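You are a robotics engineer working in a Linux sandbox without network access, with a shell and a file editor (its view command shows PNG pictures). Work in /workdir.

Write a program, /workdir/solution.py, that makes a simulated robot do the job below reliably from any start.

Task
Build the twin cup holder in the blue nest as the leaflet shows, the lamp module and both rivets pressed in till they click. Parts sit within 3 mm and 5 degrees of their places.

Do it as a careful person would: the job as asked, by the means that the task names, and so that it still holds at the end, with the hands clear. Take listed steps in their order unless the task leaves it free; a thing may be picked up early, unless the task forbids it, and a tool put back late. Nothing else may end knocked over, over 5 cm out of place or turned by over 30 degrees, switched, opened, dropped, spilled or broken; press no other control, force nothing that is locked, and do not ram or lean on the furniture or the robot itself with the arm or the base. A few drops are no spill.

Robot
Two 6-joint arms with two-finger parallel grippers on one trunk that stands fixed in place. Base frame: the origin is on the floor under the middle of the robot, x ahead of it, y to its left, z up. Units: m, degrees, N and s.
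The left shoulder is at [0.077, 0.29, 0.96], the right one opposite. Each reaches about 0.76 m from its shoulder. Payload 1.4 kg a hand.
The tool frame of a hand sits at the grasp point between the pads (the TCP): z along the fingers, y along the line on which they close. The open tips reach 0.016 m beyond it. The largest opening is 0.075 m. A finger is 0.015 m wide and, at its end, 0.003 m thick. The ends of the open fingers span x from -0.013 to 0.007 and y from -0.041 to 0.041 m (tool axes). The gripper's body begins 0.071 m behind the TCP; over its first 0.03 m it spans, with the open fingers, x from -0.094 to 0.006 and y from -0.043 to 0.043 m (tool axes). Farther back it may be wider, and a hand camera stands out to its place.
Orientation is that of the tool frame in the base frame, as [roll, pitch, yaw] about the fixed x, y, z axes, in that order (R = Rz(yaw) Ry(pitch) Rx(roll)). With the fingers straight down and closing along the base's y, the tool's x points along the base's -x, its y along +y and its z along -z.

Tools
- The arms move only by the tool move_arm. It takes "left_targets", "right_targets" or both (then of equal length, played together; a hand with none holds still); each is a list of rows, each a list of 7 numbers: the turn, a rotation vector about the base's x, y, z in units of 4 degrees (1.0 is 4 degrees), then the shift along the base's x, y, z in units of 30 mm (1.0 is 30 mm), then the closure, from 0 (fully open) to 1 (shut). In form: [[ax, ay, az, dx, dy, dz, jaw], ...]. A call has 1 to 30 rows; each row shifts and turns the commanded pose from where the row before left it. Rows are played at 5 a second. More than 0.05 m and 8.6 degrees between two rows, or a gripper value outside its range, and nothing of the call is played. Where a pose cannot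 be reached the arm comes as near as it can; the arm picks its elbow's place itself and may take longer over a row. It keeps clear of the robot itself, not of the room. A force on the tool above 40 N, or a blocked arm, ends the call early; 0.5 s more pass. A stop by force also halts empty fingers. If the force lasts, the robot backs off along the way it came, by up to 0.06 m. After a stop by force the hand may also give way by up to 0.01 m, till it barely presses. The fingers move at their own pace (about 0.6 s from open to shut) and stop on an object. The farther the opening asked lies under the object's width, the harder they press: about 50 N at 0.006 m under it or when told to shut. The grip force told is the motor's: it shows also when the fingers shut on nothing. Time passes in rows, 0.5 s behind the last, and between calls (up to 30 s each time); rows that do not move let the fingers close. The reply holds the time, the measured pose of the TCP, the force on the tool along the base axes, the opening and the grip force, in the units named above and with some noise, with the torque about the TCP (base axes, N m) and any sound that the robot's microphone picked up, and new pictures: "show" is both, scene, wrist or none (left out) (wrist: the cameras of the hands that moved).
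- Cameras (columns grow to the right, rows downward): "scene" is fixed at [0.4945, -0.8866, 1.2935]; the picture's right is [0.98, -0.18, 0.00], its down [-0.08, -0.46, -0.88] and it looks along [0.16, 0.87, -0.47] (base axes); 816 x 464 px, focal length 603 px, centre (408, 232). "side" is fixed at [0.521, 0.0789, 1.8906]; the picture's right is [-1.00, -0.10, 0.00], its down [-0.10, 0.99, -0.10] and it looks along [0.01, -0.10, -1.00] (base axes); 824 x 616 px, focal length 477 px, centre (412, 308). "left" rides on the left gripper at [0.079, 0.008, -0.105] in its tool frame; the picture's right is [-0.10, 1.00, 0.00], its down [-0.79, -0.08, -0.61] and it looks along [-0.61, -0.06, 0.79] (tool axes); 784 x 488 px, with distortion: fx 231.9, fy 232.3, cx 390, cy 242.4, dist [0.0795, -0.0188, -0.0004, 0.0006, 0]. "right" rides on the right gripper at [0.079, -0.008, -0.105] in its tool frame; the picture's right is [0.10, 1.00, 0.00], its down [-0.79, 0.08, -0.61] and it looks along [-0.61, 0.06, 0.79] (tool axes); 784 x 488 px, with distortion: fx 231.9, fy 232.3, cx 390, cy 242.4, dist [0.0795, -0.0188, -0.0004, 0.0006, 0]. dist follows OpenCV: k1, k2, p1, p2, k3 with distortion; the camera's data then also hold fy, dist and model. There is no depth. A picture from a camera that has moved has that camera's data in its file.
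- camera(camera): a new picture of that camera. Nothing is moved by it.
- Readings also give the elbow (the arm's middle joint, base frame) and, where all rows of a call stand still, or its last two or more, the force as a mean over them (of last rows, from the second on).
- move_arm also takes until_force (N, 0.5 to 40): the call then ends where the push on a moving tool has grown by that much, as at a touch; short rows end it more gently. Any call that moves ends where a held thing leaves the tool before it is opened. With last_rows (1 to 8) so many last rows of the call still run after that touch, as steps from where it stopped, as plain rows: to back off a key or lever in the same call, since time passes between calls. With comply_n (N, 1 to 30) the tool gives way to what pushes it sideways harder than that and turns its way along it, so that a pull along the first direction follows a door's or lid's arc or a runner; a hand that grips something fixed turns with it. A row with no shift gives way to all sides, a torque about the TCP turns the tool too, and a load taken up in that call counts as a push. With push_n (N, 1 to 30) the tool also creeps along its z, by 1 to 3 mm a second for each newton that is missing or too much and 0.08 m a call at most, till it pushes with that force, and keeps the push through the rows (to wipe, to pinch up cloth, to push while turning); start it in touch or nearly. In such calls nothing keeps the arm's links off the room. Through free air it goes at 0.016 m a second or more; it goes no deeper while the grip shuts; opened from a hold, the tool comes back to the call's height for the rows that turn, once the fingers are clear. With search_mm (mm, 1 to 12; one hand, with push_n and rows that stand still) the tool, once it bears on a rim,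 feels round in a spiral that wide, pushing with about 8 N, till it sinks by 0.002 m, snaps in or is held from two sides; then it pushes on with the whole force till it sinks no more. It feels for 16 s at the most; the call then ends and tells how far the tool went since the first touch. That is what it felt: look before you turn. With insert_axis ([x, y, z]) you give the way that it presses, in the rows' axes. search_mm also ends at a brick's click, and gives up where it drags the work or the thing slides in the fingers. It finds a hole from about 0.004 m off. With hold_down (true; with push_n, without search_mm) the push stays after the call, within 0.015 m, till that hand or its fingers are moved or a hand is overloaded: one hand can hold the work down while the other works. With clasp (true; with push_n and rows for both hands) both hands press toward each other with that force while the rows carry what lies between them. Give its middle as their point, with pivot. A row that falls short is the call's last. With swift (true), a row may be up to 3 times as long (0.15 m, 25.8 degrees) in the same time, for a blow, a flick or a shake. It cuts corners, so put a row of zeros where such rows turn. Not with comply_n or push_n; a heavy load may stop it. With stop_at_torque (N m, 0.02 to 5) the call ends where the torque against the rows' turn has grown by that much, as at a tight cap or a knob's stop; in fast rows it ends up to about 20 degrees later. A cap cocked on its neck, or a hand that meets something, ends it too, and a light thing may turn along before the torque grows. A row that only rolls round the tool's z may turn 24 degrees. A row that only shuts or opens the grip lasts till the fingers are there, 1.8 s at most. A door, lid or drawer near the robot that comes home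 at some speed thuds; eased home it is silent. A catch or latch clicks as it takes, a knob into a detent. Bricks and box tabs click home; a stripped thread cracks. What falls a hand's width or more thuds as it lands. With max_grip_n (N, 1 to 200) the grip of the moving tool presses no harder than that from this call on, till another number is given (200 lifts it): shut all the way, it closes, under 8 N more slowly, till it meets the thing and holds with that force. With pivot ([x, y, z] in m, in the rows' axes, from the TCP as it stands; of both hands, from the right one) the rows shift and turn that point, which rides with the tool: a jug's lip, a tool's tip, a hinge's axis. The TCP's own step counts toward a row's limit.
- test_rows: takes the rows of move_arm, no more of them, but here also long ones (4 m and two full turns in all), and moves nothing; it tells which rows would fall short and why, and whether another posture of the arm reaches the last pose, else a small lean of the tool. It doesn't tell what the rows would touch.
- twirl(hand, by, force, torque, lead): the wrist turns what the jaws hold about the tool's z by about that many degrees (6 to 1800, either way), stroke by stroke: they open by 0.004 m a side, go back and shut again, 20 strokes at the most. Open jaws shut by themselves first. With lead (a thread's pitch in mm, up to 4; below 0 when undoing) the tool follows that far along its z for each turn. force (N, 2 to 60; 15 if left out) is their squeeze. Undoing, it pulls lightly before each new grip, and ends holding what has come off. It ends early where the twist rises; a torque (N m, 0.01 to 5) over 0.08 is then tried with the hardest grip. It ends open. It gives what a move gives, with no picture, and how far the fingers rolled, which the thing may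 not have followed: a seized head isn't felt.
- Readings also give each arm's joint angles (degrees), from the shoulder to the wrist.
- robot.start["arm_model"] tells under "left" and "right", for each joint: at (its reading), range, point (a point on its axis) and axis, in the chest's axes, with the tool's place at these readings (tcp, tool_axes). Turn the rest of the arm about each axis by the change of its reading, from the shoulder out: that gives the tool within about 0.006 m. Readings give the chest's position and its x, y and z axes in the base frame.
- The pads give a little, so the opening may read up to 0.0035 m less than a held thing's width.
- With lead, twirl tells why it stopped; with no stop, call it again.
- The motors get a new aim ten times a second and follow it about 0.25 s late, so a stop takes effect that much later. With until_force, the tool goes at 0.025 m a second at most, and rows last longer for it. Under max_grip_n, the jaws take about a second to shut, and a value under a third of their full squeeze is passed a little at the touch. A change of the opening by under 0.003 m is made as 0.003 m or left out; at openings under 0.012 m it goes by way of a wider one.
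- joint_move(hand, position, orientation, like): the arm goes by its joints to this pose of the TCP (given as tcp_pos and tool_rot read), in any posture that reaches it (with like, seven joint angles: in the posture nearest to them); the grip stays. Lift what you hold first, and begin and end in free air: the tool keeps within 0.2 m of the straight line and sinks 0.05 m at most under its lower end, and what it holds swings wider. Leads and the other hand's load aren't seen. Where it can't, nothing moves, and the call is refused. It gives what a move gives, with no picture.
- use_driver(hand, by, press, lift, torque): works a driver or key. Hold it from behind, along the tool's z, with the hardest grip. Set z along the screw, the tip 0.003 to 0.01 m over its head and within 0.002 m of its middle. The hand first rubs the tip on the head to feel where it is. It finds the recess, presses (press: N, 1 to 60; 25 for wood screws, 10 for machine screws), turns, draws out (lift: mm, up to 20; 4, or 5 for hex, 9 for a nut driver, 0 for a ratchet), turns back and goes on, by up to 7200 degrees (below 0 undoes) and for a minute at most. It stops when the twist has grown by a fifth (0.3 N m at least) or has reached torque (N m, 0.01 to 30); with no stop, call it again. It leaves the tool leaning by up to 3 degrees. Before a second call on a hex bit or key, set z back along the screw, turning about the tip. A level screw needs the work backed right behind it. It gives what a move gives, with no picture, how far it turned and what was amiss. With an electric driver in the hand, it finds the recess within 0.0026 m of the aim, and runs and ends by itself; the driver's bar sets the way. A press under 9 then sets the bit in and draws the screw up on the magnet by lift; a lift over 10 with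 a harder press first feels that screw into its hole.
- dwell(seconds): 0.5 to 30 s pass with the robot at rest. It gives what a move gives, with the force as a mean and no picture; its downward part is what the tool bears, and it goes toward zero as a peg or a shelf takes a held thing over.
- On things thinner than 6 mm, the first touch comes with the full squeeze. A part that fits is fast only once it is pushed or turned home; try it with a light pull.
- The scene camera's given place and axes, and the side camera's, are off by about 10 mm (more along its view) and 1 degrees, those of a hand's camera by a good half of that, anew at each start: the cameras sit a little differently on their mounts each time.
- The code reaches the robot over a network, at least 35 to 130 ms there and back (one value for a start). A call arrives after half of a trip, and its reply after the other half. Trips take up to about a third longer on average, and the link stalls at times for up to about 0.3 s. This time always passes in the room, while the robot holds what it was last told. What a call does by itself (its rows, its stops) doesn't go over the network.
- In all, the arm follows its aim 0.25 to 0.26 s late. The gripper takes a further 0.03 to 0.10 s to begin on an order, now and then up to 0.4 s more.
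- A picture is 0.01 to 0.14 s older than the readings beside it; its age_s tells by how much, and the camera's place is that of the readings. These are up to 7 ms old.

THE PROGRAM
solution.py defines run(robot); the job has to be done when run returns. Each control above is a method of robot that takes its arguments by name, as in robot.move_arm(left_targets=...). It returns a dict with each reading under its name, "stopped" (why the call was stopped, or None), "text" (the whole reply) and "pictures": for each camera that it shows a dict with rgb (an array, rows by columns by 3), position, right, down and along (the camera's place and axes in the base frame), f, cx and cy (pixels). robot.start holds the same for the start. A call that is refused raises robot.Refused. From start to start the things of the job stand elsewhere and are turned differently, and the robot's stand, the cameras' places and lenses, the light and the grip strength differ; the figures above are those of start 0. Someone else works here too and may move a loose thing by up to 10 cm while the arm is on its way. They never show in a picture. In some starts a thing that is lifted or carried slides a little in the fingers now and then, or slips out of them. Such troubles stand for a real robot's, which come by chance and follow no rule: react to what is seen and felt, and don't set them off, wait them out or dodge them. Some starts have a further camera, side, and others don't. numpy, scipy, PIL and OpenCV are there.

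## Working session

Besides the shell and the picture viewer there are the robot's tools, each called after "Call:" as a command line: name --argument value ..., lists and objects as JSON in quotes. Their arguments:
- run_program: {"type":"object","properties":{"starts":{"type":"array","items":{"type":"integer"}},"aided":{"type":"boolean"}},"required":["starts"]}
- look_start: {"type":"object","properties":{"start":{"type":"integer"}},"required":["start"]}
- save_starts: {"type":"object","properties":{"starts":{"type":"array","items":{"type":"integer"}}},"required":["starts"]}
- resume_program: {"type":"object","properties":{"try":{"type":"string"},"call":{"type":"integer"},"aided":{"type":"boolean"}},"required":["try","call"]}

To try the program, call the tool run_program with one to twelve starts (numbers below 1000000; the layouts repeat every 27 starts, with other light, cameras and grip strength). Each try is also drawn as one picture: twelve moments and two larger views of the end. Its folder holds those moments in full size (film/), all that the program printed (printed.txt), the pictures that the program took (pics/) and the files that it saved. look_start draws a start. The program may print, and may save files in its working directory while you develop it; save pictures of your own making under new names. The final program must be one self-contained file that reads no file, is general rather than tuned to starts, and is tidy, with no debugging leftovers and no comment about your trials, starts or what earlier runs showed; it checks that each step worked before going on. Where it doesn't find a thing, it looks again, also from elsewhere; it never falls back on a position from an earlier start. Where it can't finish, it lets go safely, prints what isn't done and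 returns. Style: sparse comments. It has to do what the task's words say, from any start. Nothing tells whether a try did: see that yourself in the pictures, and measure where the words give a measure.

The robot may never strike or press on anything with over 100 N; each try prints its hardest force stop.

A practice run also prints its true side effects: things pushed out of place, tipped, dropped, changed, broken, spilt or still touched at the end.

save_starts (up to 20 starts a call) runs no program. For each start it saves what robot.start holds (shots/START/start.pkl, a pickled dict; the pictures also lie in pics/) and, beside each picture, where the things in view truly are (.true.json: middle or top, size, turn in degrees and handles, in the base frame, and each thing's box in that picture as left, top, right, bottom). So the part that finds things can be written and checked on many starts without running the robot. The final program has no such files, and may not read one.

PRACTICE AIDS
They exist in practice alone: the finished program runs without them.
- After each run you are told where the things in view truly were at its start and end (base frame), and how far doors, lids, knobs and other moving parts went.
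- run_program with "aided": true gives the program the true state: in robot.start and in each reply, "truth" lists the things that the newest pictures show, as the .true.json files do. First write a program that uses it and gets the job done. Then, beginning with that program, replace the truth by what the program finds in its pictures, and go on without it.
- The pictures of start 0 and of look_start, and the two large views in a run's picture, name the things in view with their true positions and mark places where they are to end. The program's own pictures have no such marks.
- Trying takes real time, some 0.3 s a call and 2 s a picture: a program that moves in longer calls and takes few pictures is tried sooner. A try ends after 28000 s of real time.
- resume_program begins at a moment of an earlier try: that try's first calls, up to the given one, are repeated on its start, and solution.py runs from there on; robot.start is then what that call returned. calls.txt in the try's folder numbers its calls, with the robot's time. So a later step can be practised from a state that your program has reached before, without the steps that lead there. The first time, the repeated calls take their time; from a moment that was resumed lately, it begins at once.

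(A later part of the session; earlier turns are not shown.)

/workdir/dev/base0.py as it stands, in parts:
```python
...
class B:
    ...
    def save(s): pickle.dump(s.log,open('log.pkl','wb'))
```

```bash
cd /workdir && cat src/d_arm.py src/e_cell.py src/f_plan.py
```

```text
PAD = np.array([0, 0, 11]) * MM
# The joints stick, so every fine pose is approached with each joint running the same way.
SENSE = np.array([1, 1, 1, -1, 1, 1])
RUN_UP = np.array([1.8, 1.0, 1.6, 1.2, 2.0, 2.2])
LAG = np.array([0.27, 0.65, 0.45, 0.67, 0.51, 0.59])
STIFFNESS = np.array([80, 80, 80, 10, 10, 10]) * DEG
CLEAR_Z = 0.85


def tool_pose(point, azimuth, tilt):
    """Tool pose with the pads at the point (mm), the fingers leaning by tilt towards the azimuth."""
    return place(*point, azimuth) @ pose(turn=(0, np.pi - tilt * DEG, 0)) @ pose(-PAD)


def wobble(shift, turn):
    """Covariance of a tool whose wrist is off by these millimetres and degrees."""
    lever = adjoint(place(z=-240))
    return lever @ spread(shift, turn) @ lever.T + spread(0, turn / 2)


def spin(angles):
    T = np.tile(np.eye(4), (len(angles), 1, 1))
    T[:, 0, 0] = T[:, 1, 1] = np.cos(angles * DEG)
    T[:, 1, 0] = np.sin(angles * DEG)
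    T[:, 0, 1] = -T[:, 1, 0]
    return T


class Hand:
    """One arm: its kinematics with their learnt errors, and the rows waiting to be played."""

    def __init__(self, name, start, belief):
        self.name, self.belief, self.side = name, belief, 1 if name == "left" else -1
        model, chest = start["arm_model"][name], np.array(start["chest position"])
        self.joints = np.flatnonzero(norm(np.array(model["axis"])) > 0.5)
        self.zero, self.range = np.array(model["at"])[self.joints], np.array(model["range"])[self.joints]
        frames = [pose(chest + model["point"][k], Rotation.align_vectors([model["axis"][k]], [[0, 0, 1]])[0].as_rotvec())
                  for k in self.joints]
        frames.append(pose(chest + model["tcp"], turn_of(np.array(model["tool_axes"]).T)))
        self.links = [inv(a) @ b for a, b in zip([np.eye(4)] + frames, frames)]
        self.bones, self.errors = [Node("bone")], []
        for _ in self.joints:
            self.errors.append(belief.node("joint", self.bones[-1], cov=spread(0.3, (0.05, 0.05, 2.0))))
            self.bones.append(Node("bone", self.errors[-1]))
        self.tool = belief.node("tool", self.bones[-1], cov=spread(1, 0.2))
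        self.grip = belief.node("grip", self.tool, pose(PAD), spread(0, 0))
        self.jaws = [belief.node("jaw", self.tool, mesh=jaw_mesh(s)) for s in (1, -1)]
        belief.node("palm", self.tool, mesh=palm_mesh())
        self.read(start)
        picture = start["pictures"][name]
        mount = pose(picture["position"], turn_of(np.array([picture[k] for k in ("right", "down", "along")]).T))
        self.camera = belief.node("camera", self.tool, inv(self.reading) @ mount, spread(5, 0.4))
        self.aim, self.last, self.lead = self.reading, self.q, SENSE * LAG
        self.rows, self.closure, self.goal, self.arrived = [], 1 - self.gap / 75, None, True
        self.held, self.width, self.idle_lead, self.picked_at = None, 0, self.lead, None

    def read(self, reply):
        self.reading = pose(reply[self.name + "_tcp_pos"],
                            Rotation.from_euler("xyz", reply[self.name + "_tool_rot"], degrees=True).as_rotvec())
        self.q = self.solve([self.reading], np.array(reply[self.name + "_joint angles"])[self.joints], True)[0][0]
        self.gap, self.force = reply[self.name + "_finger_gap"] / MM, np.array(reply[self.name + "_ft_force"])
        for bone, turn, link in zip(self.bones, spin(np.r_[0, self.q - self.zero]), self.links):
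            bone.local = turn @ link
        for jaw, s in zip(self.jaws, (1, -1)):
            jaw.local = place(y=s * self.gap / 2)

    def forward(self, q, as_read=False):
        """Tool poses and Jacobians for rows of joint readings: the true ones, or those the robot would tell."""
        links = self.links if as_read else [a @ e.local for a, e in zip(self.links, self.errors + [self.tool])]
        T, frames = np.tile(links[0], (len(q), 1, 1)), []
        for angles, link in zip((q - self.zero).T, links[1:]):
            frames.append(T)
            T = T @ spin(angles) @ link
        axes, points = (np.stack([F[:, :3, k] for F in frames], -1) for k in (2, 3))
        return T, np.concatenate([np.cross(axes, T[:, :3, 3:] - points, axis=1), axes], 1)

    def solve(self, poses, seed=(0, 40, 80, 30, 90, 0), as_read=False):
        """Joint readings for the tool poses, and how far (m) each stays off."""
        poses, weight = np.array(poses), np.array([1, 1, 1, 0.2, 0.2, 0.2])
        q = np.zeros((len(poses), 6)) + seed
        low = np.maximum(self.range[:, 0], [-180, -180, 20, -180, -180, -180])
        for _ in range(40):
            T, J = self.forward(q, as_read)
            turn = Rotation.from_matrix(poses[:, :3, :3] @ T[:, :3, :3].transpose(0, 2, 1)).as_rotvec()
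            error, J = np.c_[poses[:, :3, 3] - T[:, :3, 3], turn] * weight, J * weight[:, None]
            if norm(error).max() < 2e-6:
                break
            across = J.transpose(0, 2, 1)
            step = np.linalg.solve(across @ J + 1e-5 * np.eye(6), across @ error[:, :, None])[:, :, 0] / DEG
            q = np.clip(q + step / np.maximum(1, np.abs(step).max(1) / 20)[:, None], low, self.range[:, 1])
        return q, norm(error)

    def room(self, poses):
        """Degrees left to the nearest joint limit or to a stretched elbow at each pose."""
        q, off = self.solve(poses)
        room = np.minimum(q - self.range[:, 0], self.range[:, 1] - q).min(1)
        return np.minimum(room, (q[:, 2] - 26) / 2) - off / MM

    def queue(self, joints):
        for q, T in zip(joints, self.forward(np.array(joints), True)[0]):
            turn, shift = turn_of(T @ inv(self.aim)) / (4 * DEG), (T[:3, 3] - self.aim[:3, 3]) / (30 * MM)
            parts = int(max(norm(turn) / 2.1, norm(shift) / 1.6)) + 1
            self.rows += [[*map(float, np.r_[turn, shift] / parts), float(self.closure)]] * parts
            self.aim, self.last = T, q

    def pause(self, rows=1):
        self.queue([self.last] * rows)

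    def open_to(self, gap):
        self.closure = np.clip(1 - gap / 75, 0, 1)

    def steps(self, a, b, step):
        return int(max(norm(b[:3, 3] - a[:3, 3]) / (step * MM), norm(turn_of(b @ inv(a))) / (7.5 * DEG))) + 1

    def slide(self, goal, step=15):
        """Straight move from the commanded pose."""
        here = self.forward([self.last - self.lead])[0][0]
        shift, turn = goal[:3, 3] - here[:3, 3], turn_of(goal @ inv(here))
        path = [pose(here[:3, 3] + t * shift, t * turn) @ pose(turn=turn_of(here))
                for t in np.linspace(0, 1, self.steps(here, goal, step) + 1)[1:]]
        self.queue(self.solve(path, self.last)[0] + self.lead)

    def hang(self):
        """How far the fingers or what they hold reach below the tool point."""
        if self.held is None:
            return 0.02
        return max(0.02, self.tool.T[2, 3] - apply(self.held.T, self.held.mesh.V)[:, 2].min())

    def travel(self, goal, floor=CLEAR_Z):
        """Goes up, across above the floor and down to the goal."""
        self.tool.local, self.goal, self.arrived = np.eye(4), None, True
        laden = self.held is not None and np.ptp(self.held.mesh.V[:, 1]) > 0.2
        self.belief.reset(self.tool, wobble(1.5, 1.0 if laden else 0.45))
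        level = floor + self.hang()
        here = self.forward([self.last - self.lead])[0][0]
        if here[2, 3] < level:
            self.slide(raised(here, (level - here[2, 3]) / MM), 22)
            self.pause()
        over = raised(goal, max(0, level - goal[2, 3]) / MM)
        a, b = self.last - self.lead, self.solve([over])[0][0]
        count = max(self.steps(here, over, 40), int(np.abs(b - a).max() / 9) + 1)
        seeds = a + np.linspace(0, 1, count + 1)[1:, None] * (b - a)
        path = self.forward(seeds)[0]
        path[:, 2, 3] = np.maximum(path[:, 2, 3], level)
        self.queue(self.solve(path, seeds)[0] + self.lead)
        if over[2, 3] > goal[2, 3] + 5 * MM:
            self.pause()
            self.slide(goal, 25)

    def settle(self, goal, height=22):
        """Comes down on the goal from above, the joints run up so that their lag is known."""
        heights = np.array([1, 1, 0.85, 0.6, 0.33, 0.14, 0.04, 0]) * height
        run_up = np.array([1, 1, 0.55, 0.22, 0.06, 0, 0, 0])[:, None] * RUN_UP * SENSE
        q = self.solve([raised(goal, h) for h in heights], self.last)[0]
        self.queue(q + self.lead - run_up)
        self.goal = q[-1]

    def plunge(self, goal, rows=4):
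        """Goes straight down from a settled pose."""
        height = (self.tool.T[2, 3] - goal[2, 3]) / MM
        heights = height * (1 - np.linspace(0, 1, max(rows, int(height / 8)) + 1)[1:]) ** 1.3
        self.queue(self.solve([raised(goal, h) for h in heights], self.q)[0] + self.lead)
        self.goal = None

    def top_up(self, goal):
        """Sends the joints further by what they fell short of the goal."""
        self.queue(np.linspace(self.last, self.last + 0.8 * (self.solve([goal], self.q)[0][0] - self.q), 4)[1:])

    def glide(self, way):
        """Goes straight by so many millimetres, the joints that turn back first taking up their lag."""
        lengths = np.r_[0, 2, 5, np.arange(10, norm(way), 10), norm(way)]
        q = self.solve([place(*unit(way) * length) @ self.tool.T for length in lengths], self.q)[0]
        self.queue(q + self.lead + LAG * (np.tanh(q[3] - q[0]) - SENSE))

    def rise(self, height):
        self.glide(np.array([0, 0, height]))

    def strain(self, q, force, point=PAD):
        """How far the joints must be sent beyond q to push with this force at a point of the tool."""
        (T,), (J,) = self.forward([q])
        return J.T @ np.r_[force, np.cross(T[:3, :3] @ point, force)] / STIFFNESS

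    def bear(self, q, force, rows=3):
        """Aims at the joint readings q while pushing with a force."""
        self.queue(np.linspace(self.last, q + self.lead - SENSE * LAG + self.strain(q, force), rows + 1)[1:])

    def learn(self):
        """Takes what the last approach fell short by into the lead."""
        if self.goal is not None:
            miss = norm((self.forward([self.goal])[0][0] - self.tool.T)[:3, 3]) / MM
            self.lead = np.clip(self.lead + (self.goal - self.q) * np.clip(0.3 + miss / 8, 0.4, 0.9), -5, 5)
        self.goal = None

    def take(self, part, local):
        """Counts a part as held at this pose in the grip."""
        self.width, self.idle_lead, self.picked_at = self.gap, self.lead, (part.parent, part.local)
        part.parent, part.local, self.held = self.grip, local, part
        if part.name == "mat":
            part.mesh = mat_mesh((self.gap + 0.3) / 15)

    def release(self, parent):
        """Counts the held part as left where it is."""
        part, self.held, self.lead = self.held, None, self.idle_lead
        part.hang_on(parent)
        if part.name == "mat":
            part.mesh = mat_mesh()
        return part

    def resync(self):
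        self.rows, self.aim, self.last, self.goal = [], self.reading, self.q, None


class GiveUp(Exception):
    """The job cannot be finished."""


class Lost(Exception):
    """A thing is not where it was thought to be."""

    def __init__(self, thing):
        super().__init__(f"the {thing.name} was lost from view")
        self.thing = thing


class Blocked(Exception):
    """A move through free air ended early."""

    def __init__(self):
        super().__init__("an arm could not get where it was sent")


def on_table(shift, turn):
    return spread((shift, shift, 0), (0, 0, turn))


HAND_SWEEPS = (grid(x=(14, 2), y=(14, 2), z=(15, 3)), 2, 2), (grid(x=(32, 4), y=(32, 4), z=(28, 4)), 3, 3)
GRIP_SWEEPS = [(pose(turn=(0, pitch * DEG, 0)) @ grid(x=(3, 1), z=(3, 1), pitch=(3, 3)), 1.5, 1)
               for pitch in (0, -9, 9, -18, 18, -27, 27)] + [(grid(x=(12, 1.5), z=(12, 1.5), pitch=(15, 3)), 2, 3)]
NEAR, WIDE = (7, 5, 3, 2, 1.5), (12, 9, 6, 4, 3, 2, 1.5)


class Cell:
    """The robot together with what it knows of the table."""

    def __init__(self, robot):
        self.robot, self.belief, self.clicks = robot, Belief(), 0
        self.hands = [Hand(name, robot.start, self.belief) for name in ("left", "right")]
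        self.nest = self.belief.node("nest", None, place(z=-500), spread(0, 0), nest_mesh())
        self.trays, self.kits = {}, {}
        for hand in self.hands:
            tray = self.trays[hand] = self.belief.node("tray", None, place(z=-500), spread(0, 0),
                                                       tray_mesh(hand.side < 0))
            kit = [("mat", mat_mesh(), -134, 87, 0), ("ring", ring_mesh(), -134, -24, 7),
                   ("rivet", rivet_mesh(), -134, -110, 0)]
            kit += [("finger", finger_mesh(), -220, y, -10.3) for y in (-20, 35, 90)]
            kit += ([("housing", housing_mesh(), 0, 0, 0)] if hand.side > 0 else
                    [("plate", plate_mesh(), 0, 0, 7), ("lamp", lamp_mesh(), -220, -85, 0)])
            self.kits[hand] = [self.belief.node(name, tray, place(*at), spread((0.5, 0.5, 0.2), (0.3, 0.3, 1)), mesh)
                               for name, mesh, *at in kit]

    def parts(self, name):
        return [body for body in self.belief.bodies if body.name == name]

    def mistaken(self, part):
        """Whether the part's estimate has settled on another of its kind."""
        return any(norm((part.T - other.T)[:3, 3]) < 30 * MM for other in self.parts(part.name) if other is not part)

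    def around(self, base):
        """The base and all that stands on it."""
        return [body for body in self.belief.bodies if base in body.lineage()]

    def scenery(self):
        return [body for body in self.belief.bodies if not any(hand.tool in body.lineage() for hand in self.hands)]

    def play(self, show="none", touching=False):
        """Plays the waiting rows of both hands together; returns the last reply."""
        moving, reply = [hand for hand in self.hands if hand.rows], None
        while any(hand.rows for hand in moving):
            count, targets = min(30, max(len(hand.rows) for hand in moving)), {}
            for hand in moving:
                still = [[0.0] * 6 + [float(hand.closure)]] * count
                targets[hand.name + "_targets"], hand.rows = (hand.rows + still)[:count], hand.rows[count:]
            reply = self.robot.move_arm(**targets, show="none" if any(hand.rows for hand in moving) else show)
            self.clicks += ("snap" in reply["text"]) - ("heard: pop" in reply["text"])
            cut_short = reply["stopped"] or "out of reach" in reply["text"]
            for hand in self.hands:
                hand.read(reply)
                if cut_short:
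                    hand.resync()
            for hand in self.hands:
                if hand.held is not None and (hand.gap < hand.width / 2 or "left the tool" in reply["text"]):
                    hand.resync()
                    raise Lost(hand.release(None))
            if cut_short and not touching:
                raise Blocked()
        for hand in moving:
            hand.learn()
        return reply

    def anchor(self, hand):
        """Restates the commanded pose outright, since rows only add to it."""
        self.play()
        angles = np.zeros(7)
        angles[hand.joints] = hand.q
        turn = Rotation.from_matrix(hand.aim[:3, :3]).as_euler("xyz", degrees=True)
        with suppress(self.robot.Refused):
            hand.read(self.robot.joint_move(hand=hand.name, position=hand.aim[:3, 3].tolist(),
                                            orientation=turn.tolist(), like=angles.tolist()))
            hand.lead = SENSE * LAG

    def picture(self, hand):
        """Plays what is waiting and takes a picture with this hand's camera."""
        if any(other.rows for other in self.hands if other is not hand):
            self.play()
        if not hand.rows:
            hand.pause()
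        reply = self.play("wrist")
        self.belief.loosen(hand.tool, wobble(0.4, 0.08))
        return View(reply["pictures"][hand.name], hand.camera)

    def fit_held(self, hand, view):
        """Sees how the held part sits in the fingers, where it may have slid."""
        self.belief.loosen(hand.grip, spread((0.4, 0.02, 0.4), (0.1, 0.8, 0.1)))
        self.belief.best_fit(view, [hand.held], hand.grip, spread((4, 0.3, 4), (1, 10, 1)), GRIP_SWEEPS, 0.66,
                             (4, 3, 2, 1.5), 0.2)

    def fit_scene(self, hand, view, bodies):
        """Sees where the hand stands among the bodies; returns their outline."""
        arrived, hand.arrived = hand.arrived, False
        return self.belief.best_fit(view, bodies, hand.tool, wobble(5, 0.5), HAND_SWEEPS, 0.65 if arrived else 0.5,
                                    WIDE if arrived else NEAR)

    def look(self, hand, thing):
        """Takes a picture and fits what is held, and the thing with all that stands round it."""
        view, bodies = self.picture(hand), self.around(thing.lineage()[-1])
        if hand.held is not None:
            self.fit_held(hand, view)
        state, before = self.belief.state(), hand.tool.pose_in(thing)
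        outline = self.fit_scene(hand, view, bodies)
        if norm((hand.tool.pose_in(thing) - before)[:3, 3]) > 25 * MM:
            # The rest of the table tells whether it is the hand that is off or the thing.
            say('NOTE jump', tw(inv(before) @ hand.tool.pose_in(thing)))
            self.belief.restore(state)
            hand.arrived = True
            outline = self.fit_scene(hand, view, self.scenery())
        if outline.agreement(*bodies)[1] < 0.35:
            self.belief.restore(state)
            raise Lost(thing)
        return outline

    def spots(self, view, mask, height):
        """Where the mask's patches lie on a level plane, with their pixel counts."""
        _, _, stats, centres = cv2.connectedComponentsWithStats(mask.astype(np.uint8))
        camera = view.node.T
        rays = view.rays(centres) @ camera[:3, :3].T
        points = camera[:3, 3] + rays * ((height - camera[2, 3]) / np.minimum(rays[:, 2:], -1e-3))
        keep = (points[:, 0] > 0.2) & (points[:, 0] < 0.82) & (stats[:, 4] >= 6) & (np.arange(len(points)) > 0)
        return points[keep] / MM, stats[keep, 4]

    def find_camera(self, hand, view):
        """Finds how the camera sits on the hand from the fingers in its picture."""
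        state, sweep = self.belief.state(), (grid(x=(15, 1.5), y=(16.5, 1.5), z=(15, 3)), 2, 2)
        outline = self.belief.best_fit(view, hand.jaws, hand.camera, spread(0, 0), [sweep], 0.8, NEAR)
        if outline.agreement(*hand.jaws)[1] > 0.55:
            return True
        self.belief.restore(state)
        return False

    def find_tray(self, hand, view):
        """Finds the hand's tray by its row of three orange noses."""
        red, green, blue = view.image.transpose(2, 0, 1)
        noses, _ = self.spots(view, (red > 1.7 * green + 8) & (red > 2.2 * blue + 8), 0.776)
        noses, tray, state = noses[noses[:, 1] * hand.side > 0], self.trays[hand], self.belief.state()
        for a in noses:
            for b in noses:
                span, middle = b - a, (a + b) / 2
                if 85 < span[1] < 140 and abs(span[0]) < 45 and norm(noses - middle).min() < 9:
                    yaw = np.arctan2(-span[0], span[1]) / DEG
                    tray.local = place(*middle[:2], TABLE_Z / MM + TRAY_TOP, yaw) @ place(231, -35)
                    self.belief.reset(tray, on_table(80, 10))
                    outline = self.belief.fuse(view, self.around(tray), (10, 14, 14, 10, 8, 5, 3, 2, 1.5))
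                    if outline.agreement(*self.around(tray))[1] > 0.55:
                        return True
                    self.belief.restore(state)
        return False

    def find_nest(self, view):
        """Finds the blue nest, with whatever stands in it."""
        red, green, blue = view.image.transpose(2, 0, 1)
        patches, areas = self.spots(view, (blue > 1.6 * red + 8) & (blue > 1.15 * green), TABLE_Z + NEST_TOP * MM)
        near = np.abs(patches[:, 1]) < 300
        if not near.any() or areas[near].max() < 150:
            return False
        state, bodies = self.belief.state(), self.around(self.nest)
        self.nest.local = place(*patches[near][areas[near].argmax(), :2], TABLE_Z / MM, yaw_of(self.nest.T))
        self.belief.reset(self.nest, on_table(60, 15))
        sweep = grid(x=(70, 5), y=(90, 5), yaw=(32, 4)), 3, 3
        if self.belief.best_fit(view, bodies, self.nest, spread(0, 0), [sweep], 0.7).agreement(*bodies)[1] > 0.45:
            return True
        self.belief.restore(state)
        return False

    def survey(self):
        """Finds the camera mounts, both trays and the nest, from further viewpoints where one is missed."""
        mounted, trays, nest_seen = set(), set(), False
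        views = ((340, 230, 1010, 0, 20, 75), (400, 150, 960, -25, 35, 20), (380, 300, 980, 10, 15, 60),
                 (330, 120, 1000, -15, 25, 40), (420, 220, 950, -10, 25, 75), (300, 260, 960, 0, 10, 50))
        for k, (x, y, z, azimuth, tilt, gap) in enumerate(views):
            if k >= 2 and nest_seen and len(trays) == 2:
                return
            for hand in self.hands:
                hand.open_to(gap)
                hand.travel(tool_pose((x, hand.side * y, z), hand.side * azimuth, tilt))
                hand.pause(2)
            self.play(touching=True)
            for hand in self.hands:
                view = self.picture(hand)
                if hand in mounted:
                    self.belief.fuse(view, hand.jaws, (2, 1.5))
                elif self.find_camera(hand, view):
                    mounted.add(hand)
                else:
                    continue
                if hand in trays:
                    self.fit_scene(hand, view, self.around(self.trays[hand]))
                elif self.find_tray(hand, view):
                    trays.add(hand)
                if k >= 1 and hand in trays:
                    nest_seen = self.find_nest(view) or nest_seen
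        if not nest_seen or len(trays) < 2:
            raise GiveUp("the nest and both trays were not found")


class Kind:
    """How a sort of part is held and how it goes in; lengths in millimetres."""

    def __init__(self, grips, play, entry, caught, turns=1, slack=2):
        self.grips, self.play, self.entry, self.caught, self.slack = grips, play, entry, caught, slack
        self.turns = [place(yaw=360 * k / turns) for k in range(turns)]


# A grip is x, y, the height of the lowest fingertip corner, the azimuth and the width, in the part's frame.
# Then come the extra opening, the heights over the seat at which a part enters and is surely in, its symmetry,
# and how far off a seated part may seem in a picture.
KINDS = {
    "nest": Kind([(-5, y, RECESS_Z + 1, a, 25.5) for y in (0, -112, 112) for a in (0, -6, 6, -12, 12)], 24, 9, 0),
    "housing": Kind([(0, 0, 38, 0, 37)], 16, NEST_TOP - RECESS_Z, 5, 2),
    "mat": Kind([(22.5, 0, 9, 0, 14)], 15, RIM_Z - FLOOR_Z, 4),
    "finger": Kind([(0, 0, 36, 0, 20), (0, 0, 36, 180, 20), (0, 0, 36, 90, 10), (0, 0, 36, -90, 10)], 14,
                   RIM_Z - POCKET_Z, 27, slack=4),
    "lamp": Kind([(0, 0, 1.5, 0, 17.6), (0, 0, 1.5, 90, 27.7)], 12, 12, 9.7, 2),
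    "ring": Kind([(0, 40.8, 1, 0, 3.7), (0, -40.8, 1, 0, 3.7)], 14, 10, 4, 24),
    "plate": Kind([(0, 0, -1.5, 0, 33), (0, 0, 0.5, 0, 33)], 18, 5, 4.2, 2),
    "rivet": Kind([(0, 0, 2, 0, 16)], 12, 18, 10, 24),
}
SNAPPING, TAMPED = ("lamp", "rivet"), ("lamp", "rivet", "finger")
FORCES = (7, 13, 18, 22, 26, 30, 34)
TILTS = np.r_[10:53:3, 54]
TIP = np.array([6.4, 0, 16]) * MM


def grip_pose(grip, tilt):
    x, y, low, azimuth, _ = grip
    rise = (TIP - PAD) / MM @ [np.sin(tilt * DEG), 0, np.cos(tilt * DEG)]
    return tool_pose((x, y, low + rise), azimuth, tilt)


class Relief:
    """Height map of the table and all on it, to keep the hand clear."""
    CORNER, SIZE = np.array([150, -700]), (1400, 750)

    def __init__(self, bodies):
        faces = np.vstack([apply(b.T, b.mesh.V)[b.mesh.F[b.mesh.N @ b.T[2, :3] > 0.1]] for b in bodies]) / MM
        height = np.full(self.SIZE, TABLE_Z / MM, np.float32)
        for face in faces[np.argsort(faces[:, :, 2].max(1))]:
            cv2.fillConvexPoly(height, np.round(face[:, :2] - self.CORNER).astype(np.int32), face[:, 2].max())
        self.maps = {m: cv2.dilate(height, np.ones((2 * m - 1, 2 * m - 1))) for m in (1, 3, 6)}
        rings = jaw_mesh(1).V[4:-4].reshape(-1, 4, 3)
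        self.jaw = np.vstack([rings[:-1] * t + rings[1:] * (1 - t) for t in (0, 0.25, 0.5, 0.75)]).reshape(-1, 3)
        body = [(x, y * s, z) for x in (-94, -45, 6) for y, z in ((0, -71), (43, -71), (66, -101)) for s in (-1, 1)]
        body += [(79 + 18 * np.cos(a), y, -105 + 18 * np.sin(a)) for a in np.arange(8) * np.pi / 4
                 for y in range(-28, 29, 8)]
        self.body = np.array(body) * MM

    def depths(self, poses, points, margin):
        """How far (mm) each point lies under the relief at each pose."""
        X = (points @ poses[:, :3, :3].transpose(0, 2, 1) + poses[:, None, :3, 3]) / MM
        cell = np.clip(np.round(X[..., :2] - self.CORNER).astype(int), 0, np.array(self.SIZE[::-1]) - 1)
        return self.maps[margin][cell[..., 1], cell[..., 0]] - X[..., 2]

    def depth(self, poses, points, margin):
        return self.depths(poses, points, margin).max(1)

    def resting(self, mesh, poses):
        """The level poses, each sunk and tilted till the shape rests lowest on the relief."""
        feet = mesh.V[np.abs(mesh.V[:, 2]) < 0.1 * MM]
        feet = feet[::len(feet) // 90 + 1]
        depths = np.vstack([self.depths(some, feet, 3) for some in np.array_split(poses, 20)]).astype(np.float32)
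        leans = grid(roll=(12, 3), pitch=(20, 4))
        lifts = np.array([(depths - np.float32(feet @ lean[2, :3] / MM)).max(1) for lean in leans])
        poses = poses @ leans[(lifts + 0.02 * np.array([[lean_of(lean)] for lean in leans])).argmin(0)]
        poses[:, 2, 3] += lifts.min(0) * MM
        return poses

    def crowding(self, tools, gap):
        """A cost for each tool pose: none in the clear, over 50 where the hand would touch something."""
        jaws = np.vstack([(self.jaw + [0, gap / 2 * MM, 0]) * [1, s, 1] for s in (-1, 1)])
        return (50 * (self.depth(tools, jaws, 1) > 0.3) + 2 * (self.depth(tools, jaws, 3) > 0.3)
                + 50 * (self.depth(tools, self.body, 3) > -2) + 3 * (self.depth(tools, self.body, 6) > -7))


def awkwardness(hand, tools, rise, relief, gap):
    """Cost of working at each tool pose, and up to `rise` above it."""
    room = np.minimum(hand.room(tools), hand.room(raised(tools, rise)))
    return np.maximum(0, 16 - room) ** 2 / 30 + 50 * (room < 1) + relief.crowding(tools, gap)


def choose_grip(hand, part, seat, relief):
    """The cheapest way for a hand to take a part to its seat: cost, grip, tilt, and the turns at both ends."""
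    kind, options = KINDS[part.name], []
    for grip in kind.grips:
        cost, turns = TILTS / 8 + abs((grip[3] + 45) % 90 - 45) / 6 + 6 * (abs(grip[1]) > 100), []
        for T, rise, gap in ((part.T, 50, grip[4] + kind.play), (seat, kind.entry + 30, grip[4] + 6)):
            tools = np.array([T @ turn @ grip_pose(grip, tilt) for tilt in TILTS for turn in kind.turns])
            costs = awkwardness(hand, tools, rise, relief, gap).reshape(len(TILTS), -1)
            cost = cost + costs.min(1)
            turns.append(costs.argmin(1))
        k = cost.argmin()
        options.append((cost[k], grip, TILTS[k], kind.turns[turns[0][k]], kind.turns[turns[1][k]]))
    return min(options, key=lambda option: option[0])


def seats(side):
    """Where the parts of one side belong on the housing; a mat is turned against the way it will creep."""
    well = place(y=side * WELL_Y)
    return {"mat": [well @ place(z=FLOOR_Z, yaw=-1.5 * side)], "ring": [raised(well, RIM_Z)],
            "finger": [well @ place(yaw=side * angle) @ place(POCKET_R, 0, POCKET_Z) for angle in POCKET_ANGLES],
            "lamp": [place(z=RIM_Z)], "plate": [place(z=POST_Z)],
            "rivet": [place(side * BOSS_X, 0, POST_Z + PLATE_THICK)]}
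```

View /workdir/runs/035_start22/film.png

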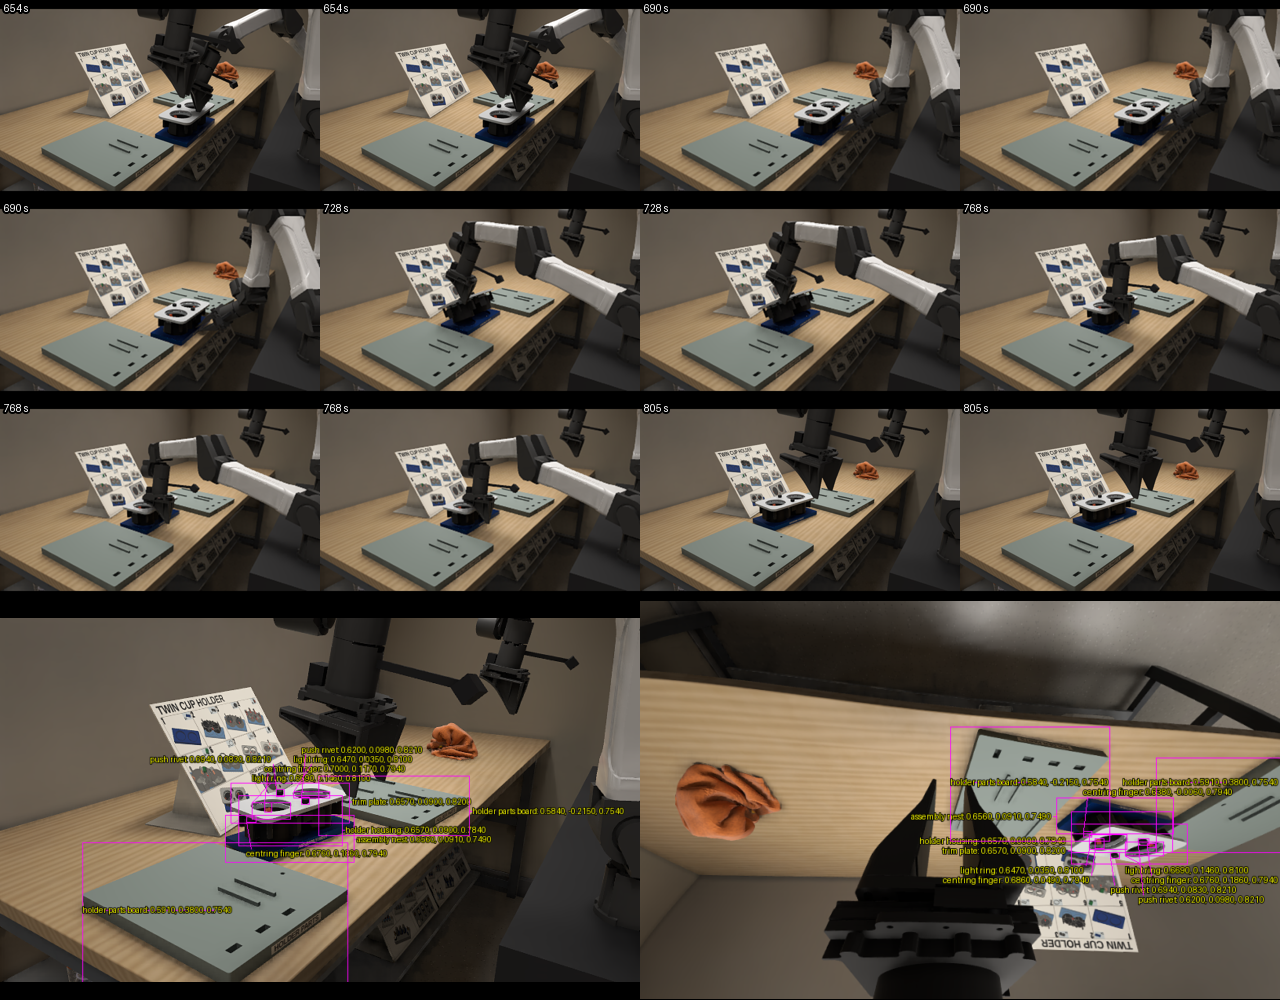

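```bash
cd /workdir && ls runs/035_start22/film runs/035_start22/pics | head -60; cat dev/harness.py dev/t4.py; diff <(sed -n '/def centre(self/,/def centre_rings/p' runs/034_start22/solution.py) <(sed -n '/def centre(self/,/def centre_rings/p' runs/035_start22/solution.py); grep -n "CENTRE\|fetch miss\|nest at" runs/034_start22/log.txt | cut -c1-200
```

```text
runs/035_start22/film:
00_654s.png
01_654s.png
02_690s.png
03_690s.png
04_690s.png
05_728s.png
06_728s.png
07_768s.png
08_768s.png
09_768s.png
10_805s.png
11_805s.png

runs/035_start22/pics:
313_right.json
313_right.png
318_left.json
318_left.png
319_left.json
319_left.png
320_left.json
320_left.png
321_left.json
321_left.png
344_left.json
344_left.png
346_left.json
346_left.png
350_left.json
350_left.png
351_left.json
351_left.png
354_left.json
354_left.png
355_left.json
355_left.png
358_left.json
358_left.png
359_left.json
359_left.png
363_left.json
363_left.png
364_left.json
364_left.png
365_left.json
365_left.png
368_left.json
368_left.png


# ---- development harness
import json, os, pickle, time, io
np.set_printoptions(precision=2, suppress=True, linewidth=170)
DEV = dict(n=0, calls=0, t=0.0, robot=None, log=open('log.txt', 'w') if __name__ != 'offline' else None, save=True)
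MESH = dict(tray=tray_mesh, nest=nest_mesh, housing=housing_mesh, mat=mat_mesh, finger=finger_mesh, lamp=lamp_mesh,
            ring=ring_mesh, plate=plate_mesh, rivet=rivet_mesh, palm=palm_mesh)
def say(*a):
    s = f"[{DEV['calls']} {DEV['t']:.0f}s] " + ' '.join(str(x) for x in a)
    if DEV['log']: DEV['log'].write(s + '\n'); DEV['log'].flush()
    else: print(s)
def tw(T): return twist(T) * np.r_[[1000] * 3, [1 / DEG] * 3]
class Pk(pickle.Pickler):
    def persistent_id(s, o):
        if isinstance(o, type) and globals().get(o.__name__) is o and o.__module__ == __name__: return ('c', o.__name__)
        if isinstance(o, Mesh): return ('m', None)
        if o is DEV['robot'] and o is not None: return ('r', None)
class Upk(pickle.Unpickler):
    def persistent_load(s, p): return globals()[p[1]] if p[0] == 'c' else DEV['robot'] if p[0] == 'r' else 'mesh'
def dump(o, f):
    with open(f, 'wb') as h: Pk(h).dump(o)
def remesh(belief):
    made, k = {}, 0
    for b in belief.bodies:
        if b.name == 'jaw': b.mesh = jaw_mesh(1 - 2 * (k % 2)); k += 1
        elif b.name == 'tray': b.mesh = tray_mesh('tray' in made); made['tray'] = 1
        else: b.mesh = made.setdefault(b.name, None) or made.__setitem__(b.name, MESH[b.name]()) or made[b.name]
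def undump(f): return Upk(open(f, 'rb')).load()
class Proxy:
    def __init__(s, r): s.r, s.start, s.Refused = r, r.start, r.Refused
    def __getattr__(s, name):
        def f(**k):
            o = getattr(s.r, name)(**k); DEV['calls'] += 1; DEV['t'] = o.get('time', DEV['t'])
            if 'truth' in o:
                DEV['truth'] = o['truth']
                if o['truth']: open('truth.txt', 'a').write(json.dumps([DEV['calls'], o['truth']]) + '\n')
            if o.get('stopped'): say('STOPPED', o['stopped'])
            extra = [l for l in o.get('text', '').split('\n') if not l.startswith(('left_', 'right_', 'time', 'chest', 'left joints', 'right joints', 'stops so far')) and name != 'camera']
            if extra: say('TEXT', extra)
            DEV['last'] = o
            return o
        return f
def overlay(view, o, k=2):
    im = (255 * (view.rgb[:340, :, ::-1] / 255.) ** .6).astype(np.uint8)
    im = cv2.resize(im, None, fx=k, fy=k, interpolation=cv2.INTER_CUBIC)
    ok = (o.quality > 0.2) & (np.abs(o.residual()) < 1)
    for (u, v), q in zip(o.pixels(), ok):
        cv2.circle(im, (int((u + .5) * k * 16 - 8), int((v + .5) * k * 16 - 8)), 11, (0, 255, 0) if q else (0, 0, 255), -1, cv2.LINE_AA, 4)
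    return im
_fuse = Belief.fuse
def fuse(s, view, wanted, *a, **k):
    t = time.process_time(); DEV['n'] += 1; n = DEV['n']
    before = {b: b.pose_in(view.node) for b in wanted}
    if DEV['save']:
        os.makedirs('fit', exist_ok=True)
        image, rgb = view.image, view.rgb; view.image = view.rgb = None; view.call = DEV['calls']
        dump((s, view, wanted, a, k), f'fit/{n:03d}.pkl'); view.image, view.rgb = image, rgb
    o = _fuse(s, view, wanted, *a, **k)
    say('fit', n, '%.1fs' % (time.process_time() - t), ' '.join('%s:%d/%.2f/%.1f' % (b.name, *o.agreement(b), norm(tw(inv(before[b]) @ b.pose_in(view.node))[:3])) for b in wanted if o.agreement(b)[0] > 3))
    if DEV['save']: cv2.imwrite(f'fit/{n:03d}.jpg', overlay(view, o), [1, 88])
    return o
Belief.fuse = fuse
def truth(name): return [(t['centre'], t['yaw'] + 90, t['tilt']) for t in DEV.get('truth', []) if name in t['name']]
def checkpoint(job, tag):
    os.makedirs('ck', exist_ok=True); dump(job, f"ck/{DEV['calls']:03d}_{tag}.pkl"); say('CHECKPOINT', tag)
def resume(path):
    job = undump(path); remesh(job.belief); DEV['calls'] = int(os.path.basename(path).split('_')[0]); return job
def begin(robot):
    DEV['robot'] = Proxy(robot); DEV['truth'] = robot.start.get('truth', []); return DEV['robot']
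def terr(b):
    c = apply(b.T, (b.mesh.V.min(0) + b.mesh.V.max(0)) / 2)
    ts = [t for t in DEV.get('truth') or [] if b.name in t['name']]
    if not ts: return np.full(4, np.nan)
    t = min(ts, key=lambda t: norm(np.array(t['centre']) - c))
    return np.r_[(np.array(t['centre']) - c) / MM, t['tilt']]
def err(part, parent):
    a, b = terr(part), terr(parent)
    return np.r_[a[:3] - b[:3], a[3]].round(1)
def why():
    import sys
    e = sys.exc_info()[1]
    return 'LOST ' + e.thing.name if isinstance(e, Lost) else 'BLOCKED'
def relp(name):
    t=DEV.get('truth') or []
    h=[x for x in t if 'housing' in x['name']]
    if not h: return []
    h=h[0];a=np.radians(h['yaw']+90);R=np.array([[np.cos(a),np.sin(a),0],[-np.sin(a),np.cos(a),0],[0,0,1]])
    out=[np.r_[(R@(np.array(x['centre'])-h['centre'])*1000)[:2],x['yaw']-h['yaw']] for x in t if name in x['name']]
    return np.array(sorted([o for o in out if np.hypot(*o[:2])<120],key=lambda o:-o[1])).round(1).tolist()
def nestp():
    return [(x['centre'][:2],x['yaw']) for x in DEV.get('truth') or [] if 'nest' in x['name']]
def extra(): return str(relp('light ring'))+str(relp('well mat'))+str(nestp())
_run=run
def run(robot):
    global Job
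    r=begin(robot)
    if FROM:
        c = resume(FROM)
        for hand in c.hands: hand.read(robot.start)
    else:
        c=Job(r)
    def build():
        if not FROM: c.survey();checkpoint(c,'survey')
        if c.home is None:
            c.draw_nest();checkpoint(c,'drawn')
        for k,s in list(enumerate(c.steps()))[len(c.fitted):UPTO]:
            c.step(*s);checkpoint(c,f'{k}{s[1]}')
    if UPTO<16: return build()
    cls=Job
    class J:
        def __getattr__(s,n): return build if n=='build' else getattr(c,n)
    g=dict(globals());g['Job']=lambda r:J()
    type(_run)(_run.__code__,g)(r)
3,4c3,4
<         holds = [self.housing.local @ seat @ grip_pose((11, hand.side * 18, 0, hand.side * azimuth, 0), tilt)
<                  for tilt in TILTS[TILTS > 30] for azimuth in (12, 0)]
---
>         holds = [self.housing.local @ seat @ grip_pose((11, hand.side * 18, -2.5, hand.side * azimuth, 0), tilt)
>                  for tilt in TILTS[TILTS > 20] for azimuth in (12, 0)]
7,20c7,28
<         hand.open_to(0)
<         self.hover(hand, self.nest, hold, (55, 26))
<         say('CENTRE', hand.name, lean_of(hand.tool.T), tw(inv(seat) @ ring.local)[:3], extra())
<         hand.plunge(self.nest.T @ hold)
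<         self.play(touching=True)
<         say('in', (inv(self.housing.T @ seat) @ hand.tool.T @ pose(PAD))[:3, 3] / MM)
<         for way in (20, -12):
<             hand.glide(way * hand.side * self.nest.T[:3, 1])
<             self.play(touching=True)
<             say('out', (inv(self.housing.T @ seat) @ hand.tool.T @ pose(PAD))[:3, 3] / MM, hand.force, extra())
<         hand.rise(55)
<         self.belief.reset(ring, on_table(2, 0))
<         self.look(hand, self.nest)
<         say('CENTRED', tw(inv(seat) @ ring.local)[:3], extra())
---
>         for k in range(5):
>             try:
>                 hand.open_to(0)
>                 self.belief.reset(ring, on_table(2, 0))
>                 self.hover(hand, self.nest, hold, (58, 29))
>                 say('CENTRE', hand.name, 180 - lean_of(hand.tool.T), tw(inv(seat) @ ring.local)[:3], extra())
>                 if norm((inv(seat) @ ring.local)[:2, 3]) < (1.7 + 0.25 * k) * MM:
>                     hand.rise(45)
>                     return
>                 self.descend(hand, self.nest.T @ hold)
>                 say('in', (inv(self.housing.T @ seat) @ hand.tool.T @ pose(PAD))[:3, 3] / MM)
>                 for way in (17 + k, -12):
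>                     hand.glide(way * hand.side * self.nest.T[:3, 1])
>                     self.play(touching=True)
>                     say('out', (inv(self.housing.T @ seat) @ hand.tool.T @ pose(PAD))[:3, 3] / MM, hand.force, extra())
>                 hand.rise(45)
>                 self.play(touching=True)
>             except (Lost, Blocked):
>                 say(why())
>                 self.withdraw(hand)
>                 self.seek_nest(hand)
>         raise GiveUp("a ring lies off centre")
2:[268 669s] fetch miss 105.576407772869 [ 0.2   0.58  0.5  -0.76  0.53  0.45]
4:[269 672s] fetch miss 44.72613476250502 [ 0.18  0.51  0.58 -0.72  0.54  0.48]
6:[270 675s] fetch miss 4.037426550549348 [ 0.22  0.52  0.17 -0.45  0.58  0.54]
8:[271 678s] fetch miss 2.0405192378976644 [ 0.25  0.46  0.09 -0.38  0.57  0.52]
10:[272 680s] fetch miss 1.5309719002818039 [ 0.21  0.55  0.07 -0.32  0.63  0.46]
36:[292 714s] nest at [612.06  92.57 740.     0.     0.     0.61]
38:[294 722s] fetch miss 27.41474069785308 [ 0.26  0.73  0.18 -0.47  0.67  0.51]
40:[295 725s] fetch miss 0.574767070168374 [ 0.25  0.74  0.19 -0.43  0.68  0.5 ]
41:[295 725s] CENTRE left 149.1540794872524 [ 0.77 -2.85  0.36] [[-0.1, 53.0, 0.0], [-0.9, -54.0, -43.0]][[-2.0, 56.0, 2.0], [-2.0, -56.0, -2.0]][([0.617, 0.098], -89.0)]
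46:[299 732s] CENTRED [ 1.46 -0.89  0.36] [[1.0, 56.0, 0.0], [0.1, -53.0, -43.0]][[-2.0, 56.0, 2.0], [-2.0, -55.0, -2.0]][([0.617, 0.098], -89.0)]
48:[302 741s] fetch miss 19.65043126721166 [ 0.35  0.38 -0.32 -0.23  0.62  0.44]
50:[303 744s] fetch miss 10.31038652872388 [ 0.21  0.54  0.85 -0.91  0.29  0.49]
52:[304 747s] fetch miss 2.39416846633659 [ 0.19  0.66  0.48 -0.79  0.48  0.38]
54:[305 749s] fetch miss 1.962087367750209 [ 0.25  0.73  0.2  -0.58  0.5   0.55]
55:[305 749s] CENTRE right 131.2704140281736 [-0.48  2.14  0.54] [[1.0, 56.0, 0.0], [0.1, -53.0, -43.0]][[-2.0, 56.0, 2.0], [-2.0, -55.0, -2.0]][([0.617, 0.098], -89.0)]
60:[309 757s] CENTRED [-0.01  1.83  0.53] [[1.0, 56.0, 0.0], [0.1, -54.0, -43.0]][[-2.0, 56.0, 2.0], [-2.0, -56.0, -2.0]][([0.617, 0.098], -89.0)]
```

```bash
cd /workdir && python3 - <<'E'
from PIL import Image
a=Image.open('runs/035_start22/film/05_728s.png');b=Image.open('runs/035_start22/film/08_768s.png');c=Image.open('runs/035_start22/pics/346_left.png');d=Image.open('runs/035_start22/fit/010.jpg').resize((784,340))
im=Image.new('RGB',(1632,464+488));im.paste(a,(0,0));im.paste(b,(816,0));im.paste(c,(0,464));im.paste(d,(816,464));im.save('v/a.png')
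E
cat runs/035_start22/pics/346_left.json | head -c 700; echo; cat runs/035_start22/pics/344_left.json | head -c 700;  ls runs/034_start22/pics | grep json; grep -n "haul" runs/035_start22/log.txt | tail -2 | cut -c1-250
```

```text
{"position": [0.5, 0.1595, 0.9359], "right": [-0.1099, 0.9908, 0.0781], "down": [0.435, -0.0227, 0.9002], "along": [0.8937, 0.1329, -0.4286], "f": 231.9, "cx": 390.0, "cy": 242.4, "fy": 232.3, "dist": [0.0795, -0.0188, -0.0004, 0.0006, 0], "model": "radial", "age_s": 0.026}
{"position": [0.3557, 0.0986, 0.9981], "right": [0.118, 0.9908, 0.0666], "down": [0.4949, -0.1169, 0.8611], "along": [0.8609, -0.0686, -0.5041], "f": 231.9, "cx": 390.0, "cy": 242.4, "fy": 232.3, "dist": [0.0795, -0.0188, -0.0004, 0.0006, 0], "model": "radial", "age_s": 0.014}313_right.json
318_left.json
319_left.json
320_left.json
321_left.json
322_left.json
343_left.json
345_left.json
346_left.json
351_left.json
354_right.json
355_right.json
356_right.json
357_right.json
361_right.json
27:[289 704s] haul [147.81  15.    12.65] [ 2.32  3.36 -0.66] [-14.9   2.7   4.6] [[-0.1, 53.0, 0.0], [-0.9, -54.0, -43.0]][[-2.0, 55.0, 1.0], [-2.0, -56.0, -2.0]][([0.608, 0.098], -89.0)]
28:[290 706s] haul [158.31  10.6   12.71] [ 0.22  3.78 -1.16] [-15.2   2.6   2.8] [[-0.1, 53.0, 0.0], [0.1, -54.0, -43.0]][[-1.0, 55.0, 1.0], [-2.0, -56.0, -2.0]][([0.619, 0.098], -89.0)]
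```

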